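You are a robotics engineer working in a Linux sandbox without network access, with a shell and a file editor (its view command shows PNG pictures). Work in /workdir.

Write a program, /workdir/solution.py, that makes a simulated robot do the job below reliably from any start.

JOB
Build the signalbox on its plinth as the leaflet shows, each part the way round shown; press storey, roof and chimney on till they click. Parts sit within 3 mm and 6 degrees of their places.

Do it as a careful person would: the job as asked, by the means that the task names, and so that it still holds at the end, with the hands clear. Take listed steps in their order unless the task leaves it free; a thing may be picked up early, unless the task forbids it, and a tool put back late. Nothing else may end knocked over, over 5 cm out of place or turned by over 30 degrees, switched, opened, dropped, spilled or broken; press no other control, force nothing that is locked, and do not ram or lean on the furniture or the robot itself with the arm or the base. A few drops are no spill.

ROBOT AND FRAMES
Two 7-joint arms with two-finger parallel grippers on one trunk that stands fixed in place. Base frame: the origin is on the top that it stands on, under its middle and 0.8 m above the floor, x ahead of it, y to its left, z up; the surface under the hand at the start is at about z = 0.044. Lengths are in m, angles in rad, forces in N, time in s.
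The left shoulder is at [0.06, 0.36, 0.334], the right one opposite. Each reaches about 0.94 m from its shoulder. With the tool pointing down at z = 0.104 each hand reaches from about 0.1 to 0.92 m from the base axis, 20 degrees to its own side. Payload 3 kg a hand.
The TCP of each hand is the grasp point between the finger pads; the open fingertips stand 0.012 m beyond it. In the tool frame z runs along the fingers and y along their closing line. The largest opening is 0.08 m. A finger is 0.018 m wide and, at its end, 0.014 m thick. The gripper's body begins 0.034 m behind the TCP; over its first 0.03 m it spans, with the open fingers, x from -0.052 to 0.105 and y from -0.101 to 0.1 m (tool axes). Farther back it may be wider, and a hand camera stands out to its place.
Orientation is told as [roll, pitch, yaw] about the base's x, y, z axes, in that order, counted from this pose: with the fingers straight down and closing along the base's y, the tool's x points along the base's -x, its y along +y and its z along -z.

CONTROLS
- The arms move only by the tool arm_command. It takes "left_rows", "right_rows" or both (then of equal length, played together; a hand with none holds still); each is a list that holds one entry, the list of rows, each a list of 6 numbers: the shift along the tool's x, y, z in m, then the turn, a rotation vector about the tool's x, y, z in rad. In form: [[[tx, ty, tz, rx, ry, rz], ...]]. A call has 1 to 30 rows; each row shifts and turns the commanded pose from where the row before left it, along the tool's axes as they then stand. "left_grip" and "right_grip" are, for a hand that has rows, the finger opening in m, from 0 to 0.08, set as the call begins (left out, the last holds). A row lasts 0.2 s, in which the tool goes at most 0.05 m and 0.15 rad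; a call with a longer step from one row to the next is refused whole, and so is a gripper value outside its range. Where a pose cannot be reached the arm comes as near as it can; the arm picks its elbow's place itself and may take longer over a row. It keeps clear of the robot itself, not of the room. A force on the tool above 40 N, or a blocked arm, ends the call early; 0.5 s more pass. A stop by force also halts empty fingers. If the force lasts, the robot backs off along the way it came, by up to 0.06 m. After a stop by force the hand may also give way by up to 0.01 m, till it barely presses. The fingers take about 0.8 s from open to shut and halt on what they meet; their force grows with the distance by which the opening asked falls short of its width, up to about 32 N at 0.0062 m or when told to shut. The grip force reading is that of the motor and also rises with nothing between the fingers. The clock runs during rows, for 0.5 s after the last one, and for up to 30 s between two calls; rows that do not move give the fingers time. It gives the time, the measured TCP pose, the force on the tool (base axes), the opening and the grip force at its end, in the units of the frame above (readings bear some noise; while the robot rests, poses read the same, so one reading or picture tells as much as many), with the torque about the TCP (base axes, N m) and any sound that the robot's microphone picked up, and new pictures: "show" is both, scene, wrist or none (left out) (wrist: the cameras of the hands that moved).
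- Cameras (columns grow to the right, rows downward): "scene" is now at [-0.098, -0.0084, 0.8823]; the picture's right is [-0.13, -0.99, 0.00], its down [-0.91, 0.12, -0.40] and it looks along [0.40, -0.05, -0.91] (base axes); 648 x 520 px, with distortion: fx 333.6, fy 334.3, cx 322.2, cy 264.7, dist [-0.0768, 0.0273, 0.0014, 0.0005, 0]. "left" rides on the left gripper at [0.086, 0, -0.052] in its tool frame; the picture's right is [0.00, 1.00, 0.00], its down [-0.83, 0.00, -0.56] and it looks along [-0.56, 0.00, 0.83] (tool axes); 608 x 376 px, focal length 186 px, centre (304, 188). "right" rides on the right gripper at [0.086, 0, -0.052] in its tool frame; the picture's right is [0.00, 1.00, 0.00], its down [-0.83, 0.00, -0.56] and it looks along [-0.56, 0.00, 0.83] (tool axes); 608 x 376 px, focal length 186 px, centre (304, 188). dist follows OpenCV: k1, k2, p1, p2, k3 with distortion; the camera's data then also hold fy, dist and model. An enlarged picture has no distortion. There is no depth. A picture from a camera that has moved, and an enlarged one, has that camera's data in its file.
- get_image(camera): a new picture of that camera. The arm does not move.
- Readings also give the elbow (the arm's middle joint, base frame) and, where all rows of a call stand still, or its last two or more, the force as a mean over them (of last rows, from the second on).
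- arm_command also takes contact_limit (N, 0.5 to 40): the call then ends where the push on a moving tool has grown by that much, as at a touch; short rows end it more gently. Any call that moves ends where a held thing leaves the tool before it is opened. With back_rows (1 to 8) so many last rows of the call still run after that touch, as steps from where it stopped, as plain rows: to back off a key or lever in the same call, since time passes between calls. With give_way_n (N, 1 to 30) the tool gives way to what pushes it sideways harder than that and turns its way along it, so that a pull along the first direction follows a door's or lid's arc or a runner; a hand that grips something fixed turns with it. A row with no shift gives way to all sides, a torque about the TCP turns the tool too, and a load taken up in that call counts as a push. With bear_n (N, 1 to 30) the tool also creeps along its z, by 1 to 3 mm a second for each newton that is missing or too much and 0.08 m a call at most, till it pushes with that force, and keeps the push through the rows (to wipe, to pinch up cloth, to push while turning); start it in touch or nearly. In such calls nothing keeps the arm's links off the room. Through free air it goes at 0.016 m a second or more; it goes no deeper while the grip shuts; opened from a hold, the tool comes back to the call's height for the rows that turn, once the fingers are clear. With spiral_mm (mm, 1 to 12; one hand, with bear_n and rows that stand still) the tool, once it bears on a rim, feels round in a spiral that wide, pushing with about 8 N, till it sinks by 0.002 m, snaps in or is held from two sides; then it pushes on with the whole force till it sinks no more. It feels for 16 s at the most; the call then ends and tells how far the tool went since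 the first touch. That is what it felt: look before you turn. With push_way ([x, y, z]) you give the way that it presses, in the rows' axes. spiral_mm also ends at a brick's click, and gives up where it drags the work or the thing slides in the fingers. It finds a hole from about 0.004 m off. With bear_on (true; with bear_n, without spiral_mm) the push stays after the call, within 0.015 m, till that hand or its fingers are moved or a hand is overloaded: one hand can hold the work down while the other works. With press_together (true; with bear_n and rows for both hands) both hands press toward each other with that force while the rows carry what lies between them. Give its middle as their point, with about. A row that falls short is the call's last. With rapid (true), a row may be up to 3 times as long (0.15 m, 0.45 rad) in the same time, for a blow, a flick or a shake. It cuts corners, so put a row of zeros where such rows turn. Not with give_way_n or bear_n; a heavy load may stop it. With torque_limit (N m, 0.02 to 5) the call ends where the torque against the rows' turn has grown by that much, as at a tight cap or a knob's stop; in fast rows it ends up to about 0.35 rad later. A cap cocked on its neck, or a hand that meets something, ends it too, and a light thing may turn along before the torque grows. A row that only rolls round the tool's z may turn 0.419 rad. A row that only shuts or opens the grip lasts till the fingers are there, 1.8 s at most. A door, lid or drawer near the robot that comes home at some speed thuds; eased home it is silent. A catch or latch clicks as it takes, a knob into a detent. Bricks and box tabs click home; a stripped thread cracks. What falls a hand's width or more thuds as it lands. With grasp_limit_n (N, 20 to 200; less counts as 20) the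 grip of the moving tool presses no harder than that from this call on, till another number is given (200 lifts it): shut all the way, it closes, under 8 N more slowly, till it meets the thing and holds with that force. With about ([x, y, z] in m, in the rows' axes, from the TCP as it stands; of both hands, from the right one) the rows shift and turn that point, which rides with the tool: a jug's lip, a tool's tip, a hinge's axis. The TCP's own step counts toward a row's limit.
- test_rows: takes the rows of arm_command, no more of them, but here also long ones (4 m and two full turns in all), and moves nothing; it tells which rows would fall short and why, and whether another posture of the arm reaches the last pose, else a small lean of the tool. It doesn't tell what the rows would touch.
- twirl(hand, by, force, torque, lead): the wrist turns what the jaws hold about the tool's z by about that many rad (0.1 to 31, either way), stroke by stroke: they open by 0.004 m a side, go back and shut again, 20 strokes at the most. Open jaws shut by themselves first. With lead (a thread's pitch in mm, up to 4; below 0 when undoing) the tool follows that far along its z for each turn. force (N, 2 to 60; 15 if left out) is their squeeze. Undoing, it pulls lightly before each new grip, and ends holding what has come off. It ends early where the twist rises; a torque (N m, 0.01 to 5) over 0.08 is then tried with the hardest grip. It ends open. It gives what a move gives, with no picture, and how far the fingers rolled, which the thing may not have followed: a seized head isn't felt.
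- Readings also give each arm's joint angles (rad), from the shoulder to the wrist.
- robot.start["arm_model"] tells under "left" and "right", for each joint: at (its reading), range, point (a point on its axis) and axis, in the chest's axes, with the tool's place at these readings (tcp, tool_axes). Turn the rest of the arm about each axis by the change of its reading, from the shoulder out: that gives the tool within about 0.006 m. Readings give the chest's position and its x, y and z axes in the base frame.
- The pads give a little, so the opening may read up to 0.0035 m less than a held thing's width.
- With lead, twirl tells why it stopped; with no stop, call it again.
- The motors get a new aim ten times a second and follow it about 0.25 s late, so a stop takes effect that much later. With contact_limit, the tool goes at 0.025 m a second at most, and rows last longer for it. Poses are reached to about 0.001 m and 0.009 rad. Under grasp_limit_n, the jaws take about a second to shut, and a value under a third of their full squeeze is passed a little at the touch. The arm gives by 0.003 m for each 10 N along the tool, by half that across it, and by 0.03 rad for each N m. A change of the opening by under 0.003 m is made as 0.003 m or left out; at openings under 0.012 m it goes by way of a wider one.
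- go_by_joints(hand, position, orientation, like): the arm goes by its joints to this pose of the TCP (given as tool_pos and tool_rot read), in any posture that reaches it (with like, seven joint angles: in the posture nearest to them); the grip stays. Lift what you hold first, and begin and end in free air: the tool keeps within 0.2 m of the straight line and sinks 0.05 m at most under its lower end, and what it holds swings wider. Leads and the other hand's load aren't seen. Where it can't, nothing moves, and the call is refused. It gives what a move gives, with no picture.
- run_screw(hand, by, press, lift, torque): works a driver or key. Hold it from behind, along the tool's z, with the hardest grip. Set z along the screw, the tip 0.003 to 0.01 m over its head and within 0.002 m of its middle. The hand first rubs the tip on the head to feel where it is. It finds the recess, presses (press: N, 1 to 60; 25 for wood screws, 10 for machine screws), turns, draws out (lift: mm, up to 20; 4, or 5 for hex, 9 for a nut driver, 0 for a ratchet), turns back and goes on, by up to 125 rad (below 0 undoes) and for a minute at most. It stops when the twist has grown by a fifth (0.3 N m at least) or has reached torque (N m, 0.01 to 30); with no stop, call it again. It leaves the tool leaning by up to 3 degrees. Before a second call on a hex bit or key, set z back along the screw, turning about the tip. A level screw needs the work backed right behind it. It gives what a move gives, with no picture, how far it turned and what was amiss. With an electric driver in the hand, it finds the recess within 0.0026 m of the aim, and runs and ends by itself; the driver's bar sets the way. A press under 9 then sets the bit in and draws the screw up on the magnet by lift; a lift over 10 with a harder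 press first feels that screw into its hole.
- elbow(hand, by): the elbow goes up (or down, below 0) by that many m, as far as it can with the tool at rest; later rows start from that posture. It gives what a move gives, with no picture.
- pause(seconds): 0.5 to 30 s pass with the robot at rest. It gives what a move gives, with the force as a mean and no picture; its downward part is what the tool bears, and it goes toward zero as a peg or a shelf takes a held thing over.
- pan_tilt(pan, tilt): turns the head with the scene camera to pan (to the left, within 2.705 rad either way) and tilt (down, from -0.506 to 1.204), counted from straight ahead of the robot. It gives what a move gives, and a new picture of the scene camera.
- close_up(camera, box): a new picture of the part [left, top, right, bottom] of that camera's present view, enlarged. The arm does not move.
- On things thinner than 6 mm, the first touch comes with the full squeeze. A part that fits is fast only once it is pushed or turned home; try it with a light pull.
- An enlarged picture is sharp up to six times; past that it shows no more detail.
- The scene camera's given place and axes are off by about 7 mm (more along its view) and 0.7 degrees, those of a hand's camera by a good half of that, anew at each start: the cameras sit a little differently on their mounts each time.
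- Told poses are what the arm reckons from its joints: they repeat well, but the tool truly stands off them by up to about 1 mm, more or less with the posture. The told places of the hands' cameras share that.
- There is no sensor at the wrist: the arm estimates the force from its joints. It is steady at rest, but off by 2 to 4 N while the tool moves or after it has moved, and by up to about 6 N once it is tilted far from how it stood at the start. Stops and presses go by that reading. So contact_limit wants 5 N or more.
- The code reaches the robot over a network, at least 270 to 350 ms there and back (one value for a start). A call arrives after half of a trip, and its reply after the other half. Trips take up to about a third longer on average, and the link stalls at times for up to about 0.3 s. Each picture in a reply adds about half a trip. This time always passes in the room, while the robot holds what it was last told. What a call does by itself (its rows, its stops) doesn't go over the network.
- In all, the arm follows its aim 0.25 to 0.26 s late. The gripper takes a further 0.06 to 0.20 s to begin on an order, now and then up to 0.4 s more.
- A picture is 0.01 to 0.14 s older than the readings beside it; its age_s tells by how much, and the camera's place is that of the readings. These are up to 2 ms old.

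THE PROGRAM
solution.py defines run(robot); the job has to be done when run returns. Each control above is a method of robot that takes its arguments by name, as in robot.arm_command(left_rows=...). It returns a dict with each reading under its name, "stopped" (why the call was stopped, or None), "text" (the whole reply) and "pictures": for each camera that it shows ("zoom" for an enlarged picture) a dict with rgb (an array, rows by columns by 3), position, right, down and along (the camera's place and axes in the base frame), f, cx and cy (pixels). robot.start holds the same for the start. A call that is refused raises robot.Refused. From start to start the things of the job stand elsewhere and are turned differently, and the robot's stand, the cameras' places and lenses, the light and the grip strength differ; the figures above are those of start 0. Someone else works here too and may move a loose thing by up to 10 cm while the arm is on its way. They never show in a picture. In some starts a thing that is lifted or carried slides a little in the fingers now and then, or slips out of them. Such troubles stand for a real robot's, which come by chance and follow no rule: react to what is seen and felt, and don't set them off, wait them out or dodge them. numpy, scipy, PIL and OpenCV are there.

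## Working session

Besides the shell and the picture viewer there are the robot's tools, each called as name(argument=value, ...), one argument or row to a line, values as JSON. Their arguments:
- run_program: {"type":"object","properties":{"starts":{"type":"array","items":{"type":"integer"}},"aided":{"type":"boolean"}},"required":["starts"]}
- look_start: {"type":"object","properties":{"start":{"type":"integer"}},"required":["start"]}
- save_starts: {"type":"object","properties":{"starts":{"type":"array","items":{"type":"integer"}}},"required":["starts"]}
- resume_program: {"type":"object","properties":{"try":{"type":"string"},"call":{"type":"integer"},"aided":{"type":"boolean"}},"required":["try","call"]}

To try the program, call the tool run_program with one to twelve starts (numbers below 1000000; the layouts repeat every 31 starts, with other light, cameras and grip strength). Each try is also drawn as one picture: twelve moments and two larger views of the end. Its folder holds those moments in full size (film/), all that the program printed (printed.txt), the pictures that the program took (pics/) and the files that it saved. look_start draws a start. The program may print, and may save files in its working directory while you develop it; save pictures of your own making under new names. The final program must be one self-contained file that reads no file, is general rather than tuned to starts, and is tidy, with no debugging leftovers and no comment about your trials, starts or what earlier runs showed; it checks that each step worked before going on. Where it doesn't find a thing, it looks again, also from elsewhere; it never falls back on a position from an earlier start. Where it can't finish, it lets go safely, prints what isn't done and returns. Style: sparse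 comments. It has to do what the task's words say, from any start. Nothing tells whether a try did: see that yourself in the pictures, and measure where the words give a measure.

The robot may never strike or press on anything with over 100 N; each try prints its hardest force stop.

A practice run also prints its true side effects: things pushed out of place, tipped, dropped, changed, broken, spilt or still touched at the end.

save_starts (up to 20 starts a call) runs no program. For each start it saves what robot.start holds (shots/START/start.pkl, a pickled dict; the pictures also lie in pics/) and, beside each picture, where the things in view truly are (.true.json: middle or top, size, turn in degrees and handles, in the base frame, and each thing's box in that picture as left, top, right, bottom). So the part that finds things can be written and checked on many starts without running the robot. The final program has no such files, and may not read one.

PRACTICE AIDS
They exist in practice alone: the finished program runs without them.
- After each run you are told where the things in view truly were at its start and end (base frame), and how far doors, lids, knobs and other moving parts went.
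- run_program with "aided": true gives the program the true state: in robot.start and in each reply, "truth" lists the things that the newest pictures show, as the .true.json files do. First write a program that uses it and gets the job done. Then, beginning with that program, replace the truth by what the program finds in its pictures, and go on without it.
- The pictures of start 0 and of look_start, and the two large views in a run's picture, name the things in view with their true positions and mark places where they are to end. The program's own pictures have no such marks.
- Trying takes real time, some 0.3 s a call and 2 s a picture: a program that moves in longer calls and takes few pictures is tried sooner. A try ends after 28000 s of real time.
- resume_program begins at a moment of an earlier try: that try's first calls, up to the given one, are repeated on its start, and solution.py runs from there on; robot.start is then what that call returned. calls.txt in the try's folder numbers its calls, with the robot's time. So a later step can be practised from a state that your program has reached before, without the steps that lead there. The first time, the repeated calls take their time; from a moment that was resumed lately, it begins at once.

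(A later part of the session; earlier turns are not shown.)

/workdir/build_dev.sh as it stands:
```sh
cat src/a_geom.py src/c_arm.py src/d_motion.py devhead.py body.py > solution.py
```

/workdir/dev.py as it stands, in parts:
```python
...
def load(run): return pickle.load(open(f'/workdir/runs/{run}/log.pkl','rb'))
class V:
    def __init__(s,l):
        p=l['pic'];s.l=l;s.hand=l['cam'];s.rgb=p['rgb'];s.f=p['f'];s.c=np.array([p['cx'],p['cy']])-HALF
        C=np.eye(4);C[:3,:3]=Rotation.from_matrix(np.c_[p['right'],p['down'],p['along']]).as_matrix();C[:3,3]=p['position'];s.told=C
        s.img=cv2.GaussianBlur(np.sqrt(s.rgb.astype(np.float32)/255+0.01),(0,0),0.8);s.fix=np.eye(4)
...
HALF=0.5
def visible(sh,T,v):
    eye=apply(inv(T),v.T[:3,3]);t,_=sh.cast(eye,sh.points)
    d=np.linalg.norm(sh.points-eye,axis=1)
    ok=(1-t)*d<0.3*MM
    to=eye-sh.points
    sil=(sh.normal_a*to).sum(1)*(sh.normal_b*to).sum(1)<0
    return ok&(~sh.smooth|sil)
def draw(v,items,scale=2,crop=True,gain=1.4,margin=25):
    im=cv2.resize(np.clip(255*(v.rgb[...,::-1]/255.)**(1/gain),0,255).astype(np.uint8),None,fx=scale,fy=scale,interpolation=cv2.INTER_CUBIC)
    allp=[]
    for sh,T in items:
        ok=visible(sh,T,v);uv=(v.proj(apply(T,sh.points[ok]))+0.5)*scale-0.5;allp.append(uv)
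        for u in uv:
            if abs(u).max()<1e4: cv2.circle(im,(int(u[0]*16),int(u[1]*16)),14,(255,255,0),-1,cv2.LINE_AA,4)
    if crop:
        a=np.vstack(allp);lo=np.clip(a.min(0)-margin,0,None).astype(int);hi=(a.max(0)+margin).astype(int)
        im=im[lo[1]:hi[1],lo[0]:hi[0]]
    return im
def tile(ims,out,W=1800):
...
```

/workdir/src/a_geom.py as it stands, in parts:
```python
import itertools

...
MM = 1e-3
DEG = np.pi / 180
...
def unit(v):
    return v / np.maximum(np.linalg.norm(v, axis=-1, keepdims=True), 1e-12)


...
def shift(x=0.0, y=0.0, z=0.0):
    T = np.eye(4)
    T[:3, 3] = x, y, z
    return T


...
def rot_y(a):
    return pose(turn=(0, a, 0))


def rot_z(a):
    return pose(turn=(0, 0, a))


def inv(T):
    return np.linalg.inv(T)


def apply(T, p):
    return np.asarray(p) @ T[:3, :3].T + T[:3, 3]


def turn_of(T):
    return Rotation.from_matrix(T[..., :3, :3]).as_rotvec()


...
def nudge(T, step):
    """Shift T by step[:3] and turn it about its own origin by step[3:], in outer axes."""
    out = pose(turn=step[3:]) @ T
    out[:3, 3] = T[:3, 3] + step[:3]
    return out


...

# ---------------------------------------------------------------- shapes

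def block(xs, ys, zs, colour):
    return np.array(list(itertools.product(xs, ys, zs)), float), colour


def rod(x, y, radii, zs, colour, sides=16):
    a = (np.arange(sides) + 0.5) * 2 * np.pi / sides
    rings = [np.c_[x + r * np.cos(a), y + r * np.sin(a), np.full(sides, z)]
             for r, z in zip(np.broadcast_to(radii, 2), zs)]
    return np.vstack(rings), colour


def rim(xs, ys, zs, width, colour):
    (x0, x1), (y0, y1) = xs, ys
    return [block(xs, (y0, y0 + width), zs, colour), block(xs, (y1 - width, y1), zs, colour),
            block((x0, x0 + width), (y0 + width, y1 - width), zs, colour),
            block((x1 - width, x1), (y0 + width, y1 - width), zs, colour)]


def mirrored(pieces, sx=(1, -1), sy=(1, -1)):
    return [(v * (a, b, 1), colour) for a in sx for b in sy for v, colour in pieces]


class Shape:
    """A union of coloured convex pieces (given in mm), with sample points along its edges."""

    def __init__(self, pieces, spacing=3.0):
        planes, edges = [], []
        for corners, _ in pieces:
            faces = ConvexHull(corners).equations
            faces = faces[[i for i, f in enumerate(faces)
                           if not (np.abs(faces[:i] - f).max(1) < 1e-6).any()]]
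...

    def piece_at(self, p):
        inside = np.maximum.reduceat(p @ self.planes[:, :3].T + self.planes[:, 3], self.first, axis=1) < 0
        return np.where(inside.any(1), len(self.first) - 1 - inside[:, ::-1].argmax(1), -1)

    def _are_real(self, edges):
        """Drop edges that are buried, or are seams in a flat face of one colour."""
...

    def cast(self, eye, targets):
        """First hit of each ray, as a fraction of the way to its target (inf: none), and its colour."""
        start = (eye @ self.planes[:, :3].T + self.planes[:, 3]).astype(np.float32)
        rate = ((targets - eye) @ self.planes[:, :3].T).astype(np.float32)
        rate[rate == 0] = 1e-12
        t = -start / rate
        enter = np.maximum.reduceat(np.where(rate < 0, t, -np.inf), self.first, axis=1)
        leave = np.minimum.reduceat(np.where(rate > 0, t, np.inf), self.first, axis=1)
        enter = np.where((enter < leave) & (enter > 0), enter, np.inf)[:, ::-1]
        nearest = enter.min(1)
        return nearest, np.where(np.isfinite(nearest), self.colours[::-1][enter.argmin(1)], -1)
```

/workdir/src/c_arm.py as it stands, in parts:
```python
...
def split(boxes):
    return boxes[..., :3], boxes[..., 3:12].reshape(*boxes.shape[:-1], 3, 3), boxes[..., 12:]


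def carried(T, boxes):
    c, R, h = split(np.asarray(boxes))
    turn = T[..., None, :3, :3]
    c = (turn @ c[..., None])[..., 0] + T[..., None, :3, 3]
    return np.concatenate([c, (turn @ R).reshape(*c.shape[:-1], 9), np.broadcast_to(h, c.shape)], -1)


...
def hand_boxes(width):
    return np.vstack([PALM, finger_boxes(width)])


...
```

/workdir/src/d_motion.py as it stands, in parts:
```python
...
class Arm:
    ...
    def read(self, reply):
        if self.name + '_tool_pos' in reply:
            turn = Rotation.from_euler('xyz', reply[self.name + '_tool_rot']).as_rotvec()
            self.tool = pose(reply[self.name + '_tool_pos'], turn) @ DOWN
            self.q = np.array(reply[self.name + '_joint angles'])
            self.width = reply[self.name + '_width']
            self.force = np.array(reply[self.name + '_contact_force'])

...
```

View /workdir/v/a.png

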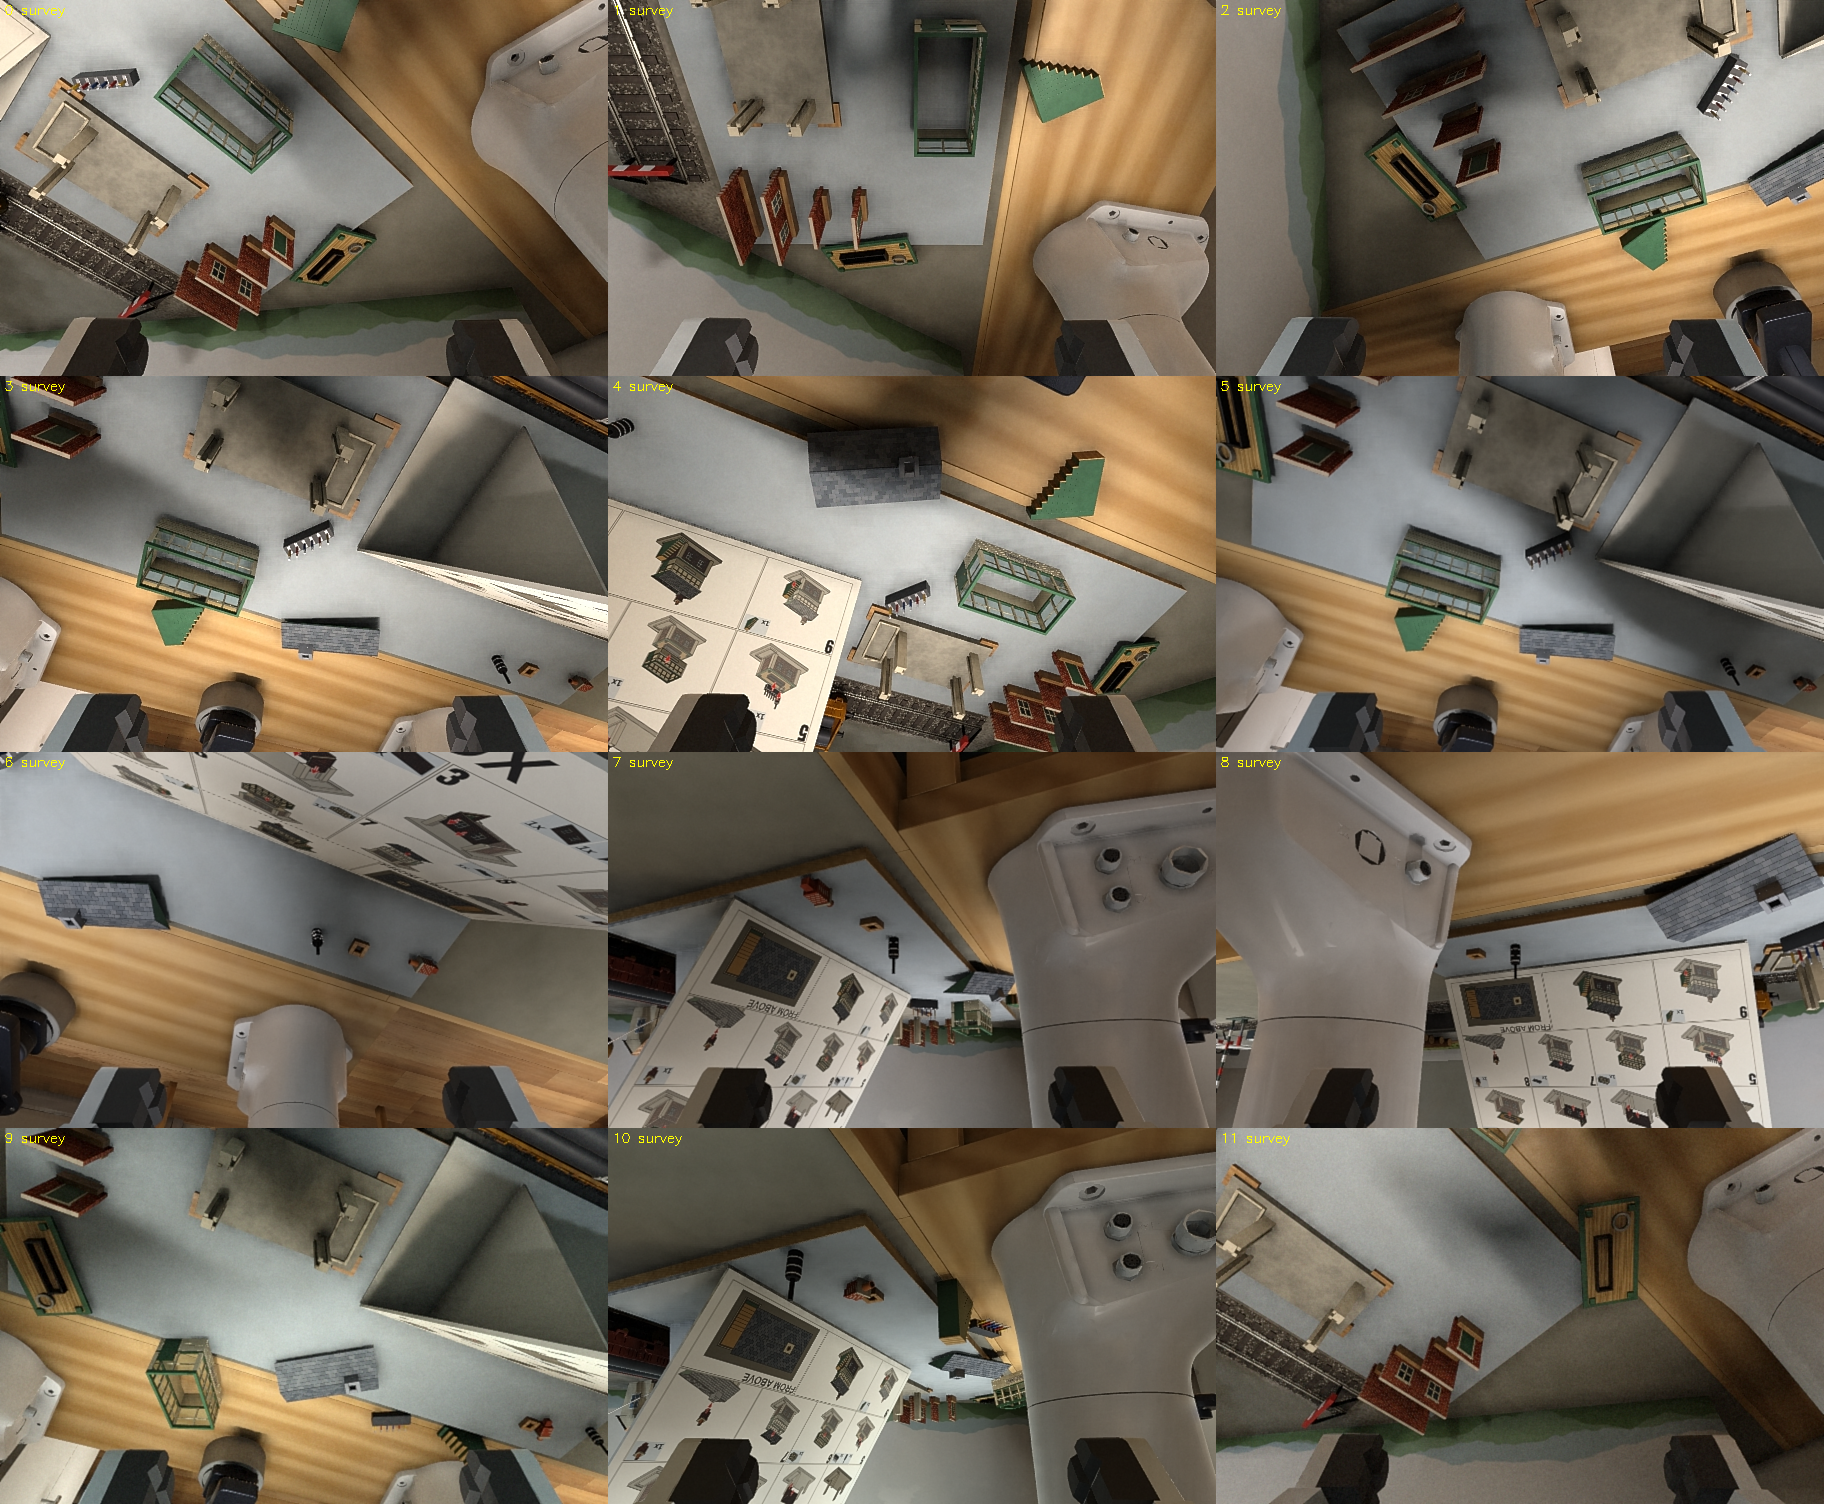

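```bash
cd /workdir && python3 - <<'E'
s=open('src/a_geom.py').read()
a=s.index("class Shape:");b=s.index("    def piece_at(")
s=s[:a]+'''def sphere(n):
    z, a = 1 - (2 * np.arange(n) + 1) / n, np.arange(n) * np.pi * (3 - np.sqrt(5))
    return np.c_[np.sqrt(1 - z * z) * np.cos(a), np.sqrt(1 - z * z) * np.sin(a), z]


OUTLOOKS = sphere(240)


class Shape:
    """A union of coloured convex pieces (given in mm), with sample points on its edges and faces."""

    def __init__(self, pieces, spacing=3.0):
        random = np.random.default_rng(0)
        planes, edges, triangles = [], [], []
        for corners, _ in pieces:
            hull = ConvexHull(corners)
            faces = hull.equations
            triangles.append(np.concatenate([corners[hull.simplices] * MM, faces[:, None, :3]], 1))
            faces = faces[[i for i, f in enumerate(faces) if not (np.abs(faces[:i] - f).max(1) < 1e-6).any()]]
            planes.append(faces * (1, 1, 1, MM))
            on = np.abs(corners @ faces[:, :3].T + faces[:, 3]) < 1e-6
            for i, j in zip(*np.nonzero(np.triu(on.astype(int) @ on.T == 2, 1))):
                run = corners[j] - corners[i]
                n = int(np.linalg.norm(run) / spacing + random.random())
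                edges += [np.r_[(corners[i] + run * (k + 0.5) / n) * MM, unit(run), faces[on[i] & on[j], :3].ravel()]
                          for k in range(n)]
        self.planes = np.vstack(planes)
        self.first = np.cumsum([0] + [len(p) for p in planes[:-1]])
        self.colours = np.array([colour for _, colour in pieces])
        self.corners = np.vstack([v for v, _ in pieces]) * MM
        self.corners = self.corners[ConvexHull(self.corners).vertices]
        self.centre = (self.corners.min(0) + self.corners.max(0)) / 2
        self.radius = np.linalg.norm(self.corners - self.centre, axis=1).max()
        edges = random.permutation(np.array(edges))
        self.points, self.runs, self.normal_a, self.normal_b = np.split(edges[self._are_real(edges)], 4, axis=1)
        self.smooth = (self.normal_a * self.normal_b).sum(1) > 0.85
        self._scatter_spots(np.vstack(triangles), random)
        eyes = self.centre + max(0.25, 2 * self.radius) * OUTLOOKS
        self.edge_shows = np.array([self.edges_seen(eye, 400) for eye in eyes])
        self.spot_shows = np.array([self.unhidden(eye, self.spots) for eye in eyes])

    def _scatter_spots(self, triangles, random):
        a, b, c, normals = triangles.transpose(1, 0, 2)
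        area = np.linalg.norm(np.cross(b - a, c - a), axis=1)
        k = random.choice(len(area), 4000, p=area / area.sum())
        spots = np.einsum('nk,nkj->nj', random.dirichlet((1, 1, 1), len(k)), triangles[k, :3])
        colour = self.colours[self.piece_at(spots - 0.01 * MM * normals[k])]
        bare = (self.piece_at(spots + 0.05 * MM * normals[k]) < 0) & (colour < PLAIN)
        order = np.argsort(random.random(bare.sum()) * np.sqrt(np.bincount(colour[bare])[colour[bare]]))[:200]
        self.spots, self.spot_colours = spots[bare][order], colour[bare][order]

'''+s[b:]
a=s.index("    def cast(")
s=s[:a]+'''    def unhidden(self, eye, points):
        start = (eye @ self.planes[:, :3].T + self.planes[:, 3]).astype(np.float32)
        rate = ((points - eye) @ self.planes[:, :3].T).astype(np.float32)
        rate[rate == 0] = 1e-12
        t = -start / rate
        enter = np.maximum.reduceat(np.where(rate < 0, t, -np.inf), self.first, axis=1)
        leave = np.minimum.reduceat(np.where(rate > 0, t, np.inf), self.first, axis=1)
        hit = np.where(enter < leave - 1e-5, enter, np.inf).min(1)
        return (1 - hit) * np.linalg.norm(points - eye, axis=1) < 0.3 * MM

    def edges_seen(self, eye, count=None):
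        part = slice(count)
        facing_a, facing_b = (((eye - self.points[part]) * n[part]).sum(1) > 0 for n in (self.normal_a, self.normal_b))
        return self.unhidden(eye, self.points[part]) & np.where(self.smooth[part], facing_a != facing_b, facing_a | facing_b)
'''
s=s.replace("# ---------------------------------------------------------------- shapes\n","# ---------------------------------------------------------------- shapes\n\nGREEN, BRICK, BLACK, SLATE, CREAM, WOOD, PLAIN, STEEL = range(8)\n\n")
open('src/a_geom.py','w').write(s)
E
cat > src/e_parts.py <<'E'


# ---------------------------------------------------------------- the kit (mm; x toward the stairs, y to the back)

def plinth_pieces():
    post = [block((49, 58), (23, 32), (0, 60), CREAM), block((46, 49), (28.4, 32), (0, 59.4), CREAM),
            block((46, 49.6), (20, 23.6), (0, 59.4), CREAM), block((54.4, 58), (20, 23), (0, 59.4), CREAM)]
    return ([block((-73, 97), (-48, 48), (-10, 0), CREAM)] + mirrored(post)
            + rim((59.6, 87.7), (-41, 31.2), (0, 4.5), 2.75, CREAM))


def panel(xs, zs, layer, colour):
    return block(xs, (-2 - 0.02 * layer, 2 + 0.02 * layer), zs, colour)


def wall_pieces(half):
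    return [block((-half, half), (-2, 2), (0, 59.9), BRICK), block((-half, half), (-2, 2), (59.9, 60), CREAM)]


def window_pieces():
    window = [panel((12.4, 31.6), (18.5, 43.5), 1, CREAM), panel((10.7, 33.3), (43.5, 47), 1, CREAM)]
    window += [panel(xs, zs, 2, BLACK) for xs in ((14.2, 21.2), (22.8, 29.8)) for zs in ((20, 31), (32.7, 43.3))]
    return wall_pieces(48.5) + mirrored(window, sy=(1,))


def door_pieces():
    return wall_pieces(22.5) + [panel((-10.8, 10.8), (1, 49.7), 1, CREAM), panel((-12.3, 12.3), (49.7, 53), 1, CREAM),
                                panel((-9.3, 9.3), (1, 49.7), 2, GREEN)]


def floor_pieces():
    angles = np.arange(17) * np.pi / 8
    ring = [(np.array([(-37 + r * np.cos(a), 11 + r * np.sin(a), z) for r in (6.9, 9.3) for a in pair for z in (10, 15)]), STEEL)
            for pair in zip(angles, angles[1:])]
    return ([block((-58, 58), (-32, 32), (5, 10), GREEN), block((-53, 53), (-26, 26), (9, 10.02), WOOD)] + ring
            + mirrored([block((46, 52.7), (19, 25.7), (10, 15), GREEN)]) + rim((-25, 37), (-18, 0), (10, 18), 2.5, BLACK))


def heater_pieces():
    return ([rod(0, 0, 6.4, (0, 22), BLACK), rod(0, 0, (6.4, 5), (22, 24.5), BLACK), rod(0, 0, 2, (24.5, 43.5), BLACK)]
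            + [rod(0, 0, 6.55, (z - 0.5, z + 0.5), STEEL) for z in (6.5, 14.5, 21.5)])


def lever_pieces():
    pieces = [block((-28, 28), (-6, 6), (0, 18), BLACK)]
    for x, colour in ((4.5, PLAIN), (13.5, BRICK), (22.5, PLAIN)):
        pieces += mirrored([block((x - 1.7, x + 1.7), (-5.1, 5.1), (17, 18.3), STEEL), rod(x, 0, 1.1, (32.3, 38.3), STEEL),
                            block((x - 1, x + 1), (-1.3, 1.3), (18.3, 32.3), colour)], sy=(1,))
    return pieces


def storey_pieces():
    def band(zs, colour):
        return rim((-56, 56), (-29, 29), zs, 3, colour)

    pieces = band((0, 21), CREAM) + band((21, 24), GREEN) + band((51, 56), GREEN)
    pieces += mirrored([block((51, 56), (26, 29), (24, 51), CREAM), block((53, 56), (24, 26), (24, 51), CREAM)])
    pieces += mirrored([block((x - 1, x + 1), (26, 29), (24, 51), CREAM) for x in (-36, -18, 0, 18, 36)], sx=(1,))
    pieces += mirrored([block((53, 56), (-1, 1), (24, 51), CREAM)], sy=(1,))
    return pieces + [block((55.5, 56.2), (2, 23), (0, 37.5), GREEN)]


def roof_pieces():
    def gable(half, lift, colour):
        profile = ((-35.6, 5), (35.6, 5), (35.6, 5.4 + lift), (-35.6, 5.4 + lift), (0, 22.4 + lift))
        return np.array([(x, y, z) for x in (-half, half) for y, z in profile]), colour

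    return [gable(62.9, 1, SLATE), gable(63, 0, PLAIN)] + rim((-39, -21), (-9, 9), (18, 34), 4.3, STEEL)


def chimney_pieces():
    tip = np.array([(x * r, y * r, z) for x in (1, -1) for y in (1, -1) for r, z in ((2.9, 0), (4, 1.3), (4, 9))])
    return ([(tip, BRICK), block((-7, 7), (-7, 7), (9, 26.8), BRICK), block((-8, 8), (-8, 8), (26.8, 29.4), CREAM),
             rod(0, 0, (3.9, 3.1), (29.4, 38.7), BRICK), rod(0, 0, 3.7, (38.7, 39.7), BRICK)])


def stairs_pieces():
    pieces = [block((-11, 11), (-33, 33), (0, 6.5), GREEN)]
    for k in range(8):
        y, z = -27.7 + 5.19 * k, 13.6 + 7.2 * k
        back = 33 if k == 7 else y + 5.19
        pieces += [block((-11, 11), (y, back), (6.5, z - 0.8), GREEN), block((-11, 11), (y - 0.6, back), (z - 0.8, z), WOOD)]
    return pieces
E
cat > src/c_vision.py <<'E'


# ---------------------------------------------------------------- pictures

CAMERA = shift(0.0864, 0, -0.052) @ rot_y(-34.23 * DEG) @ rot_z(np.pi / 2)


def blur(image, sigma):
    return cv2.GaussianBlur(image, (0, 0), sigma)


def ramp(value, middle, span):
    return np.clip((value - middle) / span, -1, 1)


def box_depths(eye, rays, boxes):
    """How far along each ray the nearest box begins."""
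    nearest = np.full(len(rays), np.inf, np.float32)
    for c, R, h in zip(*split(np.asarray(boxes))):
        start, rate = ((eye - c) @ R).astype(np.float32), (R.T @ rays.T).astype(np.float32) + np.float32(1e-9)
        middle, spread = -start[:, None] / rate, h[:, None].astype(np.float32) / np.abs(rate)
        enter, leave = (middle - spread).max(0), (middle + spread).min(0)
        nearest = np.where((enter < leave) & (enter > 0.012), np.minimum(nearest, enter), nearest)
    return nearest


class View:
    """A picture of a hand's camera. Its screen holds the depth of known things that may hide a part."""

    def __init__(self, picture, arm, hands):
        self.arm, self.hands, self.rgb = arm, hands, picture['rgb']
        self.told = np.eye(4)
        self.told[:3, :3] = Rotation.from_matrix(np.c_[picture['right'], picture['down'], picture['along']]).as_matrix()
        self.told[:3, 3] = picture['position']
        self.f, self.middle = picture['f'], np.array([picture['cx'], picture['cy']]) - 0.5
        self.size = np.array(self.rgb.shape[1::-1])
        self.drift = np.eye(4)
        self.screen = np.full(self.size[::-1] // 4 + 1, np.inf, np.float32)
        self.levels = {}

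    @property
    def camera(self):
        return self.drift @ self.told @ self.arm.mount_error

    def behind(self, boxes):
        view = copy.copy(self)
        v, u = np.indices(self.screen.shape).reshape(2, -1) * 4 + 1.5
        rays = np.c_[(np.c_[u, v] - self.middle) / self.f, np.ones(len(u))] @ self.camera[:3, :3].T
        depth = box_depths(self.camera[:3, 3], rays, np.vstack([self.hands, boxes]))
        view.screen = cv2.erode(np.minimum(depth, 9).reshape(self.screen.shape), np.ones((3, 3))) + 2 * MM
        return view

    def project(self, points):
        p = apply(inv(self.camera), points)
        return p[..., :2] / np.maximum(p[..., 2:], 1e-3) * self.f + self.middle, p[..., 2]

    def shows(self, points):
        uv, depth = self.project(points)
        u, v = np.clip(uv, 0, self.size - 1).astype(int).T // 4
        return (uv > 3).all(1) & (uv < self.size - 4).all(1) & (depth > 0.02) & (depth < self.screen[v, u])

    def tone(self, level=0):
        """Colour values in which steps of brightness and of hue count alike."""
        if ('tone', level) not in self.levels:
            root = np.sqrt(self.shrunk(level) / 255 + 0.01)
            grey = root.mean(2, keepdims=True)
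            self.levels['tone', level] = blur(grey + 2 * (root - grey), 0.8)
        return self.levels['tone', level]

    def shrunk(self, level):
        return cv2.resize(self.rgb.astype(np.float32), None, fx=0.5 ** level, fy=0.5 ** level, interpolation=cv2.INTER_AREA)

    def evidence(self, level):
        """Eight maps of edges by direction, then one map for each colour, all from -127 to 127."""
        if level not in self.levels:
            maps = self._edge_maps(level) + self._colour_maps(level)
            self.levels[level] = (127 * np.array(maps)).astype(np.int8)
        return self.levels[level]

    def _edge_maps(self, level):
        gx, gy = (cv2.Sobel(self.tone(level), cv2.CV_32F, k, 1 - k) / 8 for k in (1, 0))
        xx, xy, yy = (gx * gx).mean(2), (gx * gy).mean(2), (gy * gy).mean(2)
        across, strength = 0.5 * np.arctan2(2 * xy, xx - yy), np.sqrt(np.hypot(2 * xy, xx - yy))
        dx, dy = ((1e4 * strength * f(across)).astype(np.int16) for f in (np.cos, np.sin))
        weight = (cv2.Canny(dx, dy, 30, 30, L2gradient=True) > 0) * np.clip((strength - 0.003) / 0.012, 0, 1)
        maps = []
        for k in range(8):
            aligned = np.maximum(-np.cos(2 * across - k * np.pi / 4) - 0.55, 0) / 0.45
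            near = np.minimum(3.8 * blur((weight * aligned).astype(np.float32), 1.5), 1)
            maps.append(near - blur(near, 6))
        return maps

    def _colour_maps(self, level):
        r, g, b = np.log(blur(self.shrunk(level), 0.7) / self.arm.white + 8).transpose(2, 0, 1)
        red, warm, light = r - g, g - b, (r + g + b) / 3
        off_wood = np.abs(red - 0.45 * warm)
        grain = blur(np.abs(light - blur(light, 2.5)), 2)
        dark = 0.5 * (blur(light, 12) + np.log(np.median(self.rgb) + 8)) - light
        return [ramp(0.25 * warm - red, 0.13, 0.09), ramp(red - 0.45 * warm, 0.13, 0.12),
                np.minimum(ramp(dark, 0.4, 0.3), ramp(-off_wood, -0.22, 0.1)),
                np.minimum(ramp(-np.hypot(red, warm + 0.05), -0.17, 0.07), ramp(grain, 0.017, 0.012)),
                0.5 * np.minimum(ramp(-np.abs(warm - 0.24), -0.19, 0.06), ramp(-off_wood, -0.13, 0.07)),
                0.5 * np.minimum(ramp(warm, 0.22, 0.12), ramp(-off_wood, -0.18, 0.08))]


def white_of(views):
    """The colour of the commonest near-grey surface."""
    pixels = np.vstack([view.shrunk(2).reshape(-1, 3) for view in views])
    pixels = np.log(pixels[(pixels.min(1) > 50) & (pixels.max(1) < 245)])
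    tint = pixels - pixels.mean(1, keepdims=True)
    tint = tint[np.abs(tint).max(1) < 0.2]
    coolness = tint[:, 2] - tint[:, 0]
    return np.exp(np.median(tint[coolness > np.percentile(coolness, 60)], axis=0)).astype(np.float32)


# ---------------------------------------------------------------- matching shapes to pictures

def likeness(shape, poses, views, tolerance, count):
    """How well each pose of the shape agrees with the pictures' edges and colours, from about 0 to 1."""
    edges, spots = shape.points[:min(count, 400)], shape.spots[:count // 2]
    n = len(edges)
    samples = np.c_[np.vstack([edges, spots]), np.ones(n + len(spots))].T.astype(np.float32)
    runs = shape.runs[:n].T.astype(np.float32)
    total, seen = np.zeros((2, len(poses), 2))
    centres = poses[:, :3, :3] @ shape.centre + poses[:, :3, 3]
    for view in views:
        uv, depth = view.project(centres)
        slack = (shape.radius * view.f / np.maximum(depth, 0.05))[:, None]
        near = np.flatnonzero((depth > 0.03) & (uv > -slack / 2).all(1) & (uv < view.size + slack / 2).all(1))
        if not len(near):
            continue
        level = int(np.clip(np.round(np.log2(tolerance * view.f / np.median(depth[near]) / 2.2)), 0, 3))
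        maps, scale = view.evidence(level), 0.5 ** level
        for batch in np.array_split(near, 1 + len(near) * count // 60000):
            M = (inv(view.camera) @ poses[batch])[:, :3].astype(np.float32)
            outlook = ((-(M[:, None, :, 3] @ M[:, :, :3])[:, 0] - shape.centre) @ OUTLOOKS.T).argmax(1)
            x, y, z = (M.transpose(1, 0, 2).reshape(-1, 4) @ samples).reshape(3, len(batch), -1)
            dx, dy, dz = (M[:, :, :3].transpose(1, 0, 2).reshape(-1, 3) @ runs).reshape(3, len(batch), -1)
            x, y = x / z, y / z
            u, v = (np.clip(w * np.float32(view.f) + np.float32(m + 0.5), 0, s - 1)
                    for w, m, s in zip((x, y), view.middle, view.size))
            shown = np.hstack([shape.edge_shows[outlook, :n], shape.spot_shows[outlook, :len(spots)]])
            shown &= (u > 0) & (v > 0) & (u < view.size[0] - 1) & (v < view.size[1] - 1)
            shown &= z < view.screen[v.astype(np.int32) >> 2, u.astype(np.int32) >> 2]
            kind = np.empty(u.shape, np.int32)
            kind[:, :n] = (np.arctan2(dy - y[:, :n] * dz, dx - x[:, :n] * dz) * np.float32(8 / np.pi) + 8.5).astype(np.int32) & 7
            kind[:, n:] = 8 + shape.spot_colours[:len(spots)]
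            value = maps[kind, (v * scale).astype(np.int32), (u * scale).astype(np.int32)] * shown
            total[batch] += np.c_[value[:, :n].sum(1), value[:, n:].sum(1)]
            seen[batch] += np.c_[shown[:, :n].sum(1), shown[:, n:].sum(1)]
    return total / 127 / (seen + (0.12 * n, 0.12 * len(spots) + 0.1)) @ (1.0, 0.4)


def jostle(shape, poses, spread, copies, random):
    """Copies of the poses, shifted and turned about the shape's middle at random; the first stays as it is."""
    steps = random.normal(size=(len(poses), copies, 6)) * spread * random.uniform(0.3, 1.3, (len(poses), copies, 1))
    steps *= random.random(steps.shape) < 0.6
    steps[:, 0] = 0
    out = np.repeat(poses[:, None], copies, axis=1)
    centres = out[..., :3, :3] @ shape.centre + out[..., :3, 3]
    out[..., :3, :3] = Rotation.from_rotvec(steps[..., 3:].reshape(-1, 3)).as_matrix().reshape(-1, copies, 3, 3) @ out[..., :3, :3]
    out[..., :3, 3] = centres + steps[..., :3] - out[..., :3, :3] @ shape.centre
    return out


def distinct(shape, poses, scores, count, apart):
    """The best poses, leaving out any that lies close to a better one."""
    order = np.argsort(-scores)[:60 * count]
    marks = poses[order, :3] @ np.c_[shape.centre + 0.6 * shape.radius * np.eye(3), np.ones(3)].T
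    kept = []
    while len(order) and len(kept) < count:
        kept.append(order[0])
        far = np.linalg.norm(marks - marks[0], axis=1).max(1) > apart
        order, marks = order[far], marks[far]
    return poses[kept]


def climb(shape, poses, views, tolerances, random, count=120, copies=40):
    """Improve each pose by random steps at ever finer tolerance; the best come first."""
    for tolerance in tolerances:
        spread = tolerance * np.repeat([0.8, 1.5 / shape.radius], 3)
        trials = jostle(shape, poses, spread, copies, random)
        scores = likeness(shape, trials.reshape(-1, 4, 4), views, tolerance, count).reshape(len(poses), copies)
        poses, scores = trials[np.arange(len(poses)), scores.argmax(1)], scores.max(1)
    order = np.argsort(-scores)
    return poses[order], scores[order]


def edge_offsets(view, points, runs, span):
    """Edges of the picture across each model edge: their offsets in pixels, their weights, and the way across."""
    uv = view.project(points)[0]
    along = unit(view.project(points + 1e-4 * runs)[0] - uv)
    across = np.c_[-along[:, 1], along[:, 0]]
    steps = np.arange(-span - 2, span + 3.0)
    grid = (uv[:, None, None] + steps[:, None, None] * across[:, None, None]
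            + np.linspace(-3, 3, 5)[:, None] * along[:, None, None]).reshape(len(uv), -1, 2).astype(np.float32)
    profile = cv2.remap(view.tone(), grid[..., 0], grid[..., 1], cv2.INTER_LINEAR, borderMode=cv2.BORDER_REPLICATE)
    profile = profile.reshape(len(uv), len(steps), 5, 3).mean(2)
    slope = np.linalg.norm(profile[:, 2:] - profile[:, :-2], axis=2)
    a, b, c = slope[:, :-2], slope[:, 1:-1], slope[:, 2:]
    offsets = steps[2:-2] + np.clip(0.5 * (a - c) / np.minimum(a - 2 * b + c, -1e-9), -0.5, 0.5)
    weights = ((b >= a) & (b > c)) * np.clip((b - 0.012) / 0.04, 0, 1) * b / (slope.max(1, keepdims=True) + 1e-6)
    return offsets, weights, across


Fit = collections.namedtuple('Fit', 'pose firmness share seen')


def fit(shape, T, views, spans=(1.5, 1.0, 0.6, 0.5), prior=None):
    """Pull the shape's edges onto the pictures' edges. The prior is a pose and its firmness (inverse covariance)."""
    home, hold = prior or (T, np.diag([1e3] * 3 + [3.0] * 3))
    firmness, share, seen = hold, 0.0, 0
    for span in spans:
        rows = []
        for view in views:
            eye = view.camera[:3, 3]
            points = apply(T, shape.points)
            shown = view.shows(points) & shape.edges_seen(apply(inv(T), eye))
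            if shown.sum() < 4:
                continue
            points = points[shown]
            local = apply(inv(view.camera), points)
            pixels = max(2.0, span * MM * view.f / np.median(local[:, 2]))
            offsets, weights, across = edge_offsets(view, points, shape.runs[shown] @ T[:3, :3].T, int(1.5 * pixels))
            pull = np.c_[across, -(across * local[:, :2]).sum(1) / local[:, 2]] * view.f / local[:, 2:] @ view.camera[:3, :3].T
            rows.append((np.c_[pull, np.cross(points - T[:3, 3], pull)], offsets, weights, pixels / 2.5))
        if not rows:
            break
        step, strayed = np.zeros(6), np.r_[T[:3, 3] - home[:3, 3], turn_of(T @ inv(home))]
        for width in (1.5, 1.2, 1, 1):
            firmness, push, matched = hold.copy(), -hold @ strayed, []
            for J, offsets, weights, sigma in rows:
                belief = weights * np.exp(-0.5 * ((offsets - (J @ step)[:, None]) / (width * sigma)) ** 2)
                matched.append(belief.sum(1) / (belief.sum(1) + 0.25))
                aim = (belief * offsets).sum(1) / (belief.sum(1) + 1e-9)
                weighted = J.T * matched[-1] / (2 * sigma) ** 2
                firmness, push = firmness + weighted @ J, push + weighted @ aim
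            step = np.linalg.solve(firmness, push)
        T, matched = nudge(T, step), np.concatenate(matched)
        share, seen = (matched > 0.45).mean(), len(matched)
    return Fit(T, firmness, share, seen)
E
sed -i 's/^import itertools/import collections\nimport copy\nimport itertools/' src/a_geom.py
git mv 2>/dev/null; mv src/c_arm.py src/b_arm.py; sed -i 's#src/c_arm.py#src/b_arm.py#' dev.py build_dev.sh
python3 - <<'E'
s=open('/workdir/dev.py').read()
a=s.index("def visible(");b=s.index("def draw(")
s=s[:a]+"def visible(sh,T,v): return sh.edges_seen(apply(inv(T),v.T[:3,3]))\n"+s[b:]
s+="exec(open('/workdir/src/c_vision.py').read());exec(open('/workdir/src/e_parts.py').read())\n"
open('/workdir/dev.py','w').write(s)
E
cat > t.py <<'E'
from dev import *
import time
print(CAMERA)
for n in 'plinth window door floor heater lever storey roof chimney stairs'.split():
    t=time.time();s=Shape(globals()[n+'_pieces'](),2.5);print(n,len(s.points),len(s.planes),len(s.spots),np.bincount(s.spot_colours),round(time.time()-t,2))
E
python3 t.py
```

```text
[[ 0.    -0.827 -0.563  0.086]
 [ 1.     0.     0.     0.   ]
 [ 0.    -0.563  0.827 -0.052]
 [ 0.     0.     0.     1.   ]]
plinth 1941 126 200 [  0   0   0   0 200] 0.38
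window 812 84 200 [ 0 84 60  0 56] 0.21
door 510 30 200 [89 66  0  0 45] 0.11
floor 1028 156 200 [84  0 39  0  0 77] 0.38
heater 461 108 200 [  0   0 200] 0.15
lever 662 186 200 [  0  48 152] 0.3
storey 2656 198 200 [ 80   0   0   0 120] 0.53
roof 730 38 200 [  0   0   0 200] 0.11
chimney 290 58 200 [  0 118   0   0  82] 0.1
stairs 663 102 200 [139   0   0   0   0  61] 0.26
```

```bash
cd /workdir && cat >> src/c_vision.py <<'E'


def resting(shape, turn):
    """The shape turned so, with its middle over the origin and its lowest point on it."""
    middle = apply(turn, shape.centre)
    return shift(-middle[0], -middle[1], -apply(turn, shape.corners)[:, 2].min()) @ turn


def sweep(shape, colour, rests, turns, places, views, random, count=6):
    """The likeliest poses of a shape that rests at one of the places, with their scores."""
    middles = places + (0, 0, 0.02)
    total, seen = np.zeros((2, len(places)))
    for view in views:
        uv, depth = view.project(middles)
        shown = view.shows(middles)
        if shown.any():
            sigma = 0.2 * shape.radius * view.f / np.median(depth[shown])
            heat = blur(np.maximum(view.evidence(1)[8 + colour], 0).astype(np.float32), sigma)
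            u, v = (uv[shown] / 2).astype(int).T
            total[shown] += np.sqrt(heat[v, u])
            seen[shown] += 1
    places = places[np.argsort(-total / (seen + 0.5))[:1200]]
    yaws = np.arange(0, 2 * np.pi / turns, 0.009 / shape.radius)
    stances = np.array([rot_z(yaw) @ resting(shape, rest) for rest in rests for yaw in yaws])
    poses = np.repeat(stances[None], len(places), axis=0)
    poses[..., :3, 3] += places[:, None]
    poses = poses.reshape(-1, 4, 4)
    coarse = min(0.005, 0.12 * shape.radius)
    poses = poses[np.argsort(-likeness(shape, poses, views, coarse, 40))[:4000]]
    poses = distinct(shape, poses, likeness(shape, poses, views, coarse, 160), 40, 0.3 * shape.radius)
    poses, scores = climb(shape, poses, views, [coarse] * 5, random, 100, 30)
    poses = distinct(shape, poses, scores, 2 * count, 0.3 * shape.radius)
    poses, scores = climb(shape, poses, views, [coarse] * 3 + [coarse / 2] * 6, random, 200)
    return poses[:count], scores[:count]
E
cat > off.py <<'E'
from dev import *
import time,types
def mkviews(L):
    arms={n:types.SimpleNamespace(name=n,mount_error=np.eye(4),white=np.ones(3,np.float32)) for n in('left','right')}
    vs=[]
    for l in L:
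        v=View(l['pic'],arms[l['cam']],np.vstack([carried(l['TL'],hand_boxes(l['wl'])),carried(l['TR'],hand_boxes(l['wr']))]));v.tag=l['tag'];vs.append(v)
    for a in arms.values(): a.white=white_of([v for v in vs if v.arm is a and v.tag=='survey'])
    return arms,vs
def show(v,items,scale=1.5,crop=True,gain=1.3):
    o=types.SimpleNamespace(rgb=v.rgb,T=v.camera,proj=lambda P:v.project(P)[0])
    return draw(o,items,scale,crop,gain)
rng=np.random.default_rng(0)
RUNS=['011_start32','011_start44','011_start46','011_start57']
E
cat > t.py <<'E'
from off import *
ims=[]
for r,k in zip(RUNS,(1,4,3,4)):
    arms,vs=mkviews(load(r));print([a.white for a in arms.values()])
    v=vs[k];e=v.evidence(0).astype(float)
    ims+=[v.rgb[...,::-1],np.clip(np.dstack([e[10],e[8],e[9]])*2,0,255).astype(np.uint8),np.clip(np.dstack([e[11]*2,e[:8].max(0)*2,e[12]*3]),0,255).astype(np.uint8)]
tile(ims,'v/a.png',1830)
E
python3 t.py
```

```text
[array([1.01 , 1.013, 0.977], dtype=float32), array([1.041, 1.007, 0.952], dtype=float32)]
[array([0.965, 1.008, 1.029], dtype=float32), array([1.001, 1.005, 0.993], dtype=float32)]
[array([0.979, 1.029, 0.993], dtype=float32), array([0.972, 1.024, 1.004], dtype=float32)]
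[array([1.009, 1.01 , 0.98 ], dtype=float32), array([0.981, 1.005, 1.014], dtype=float32)]
```

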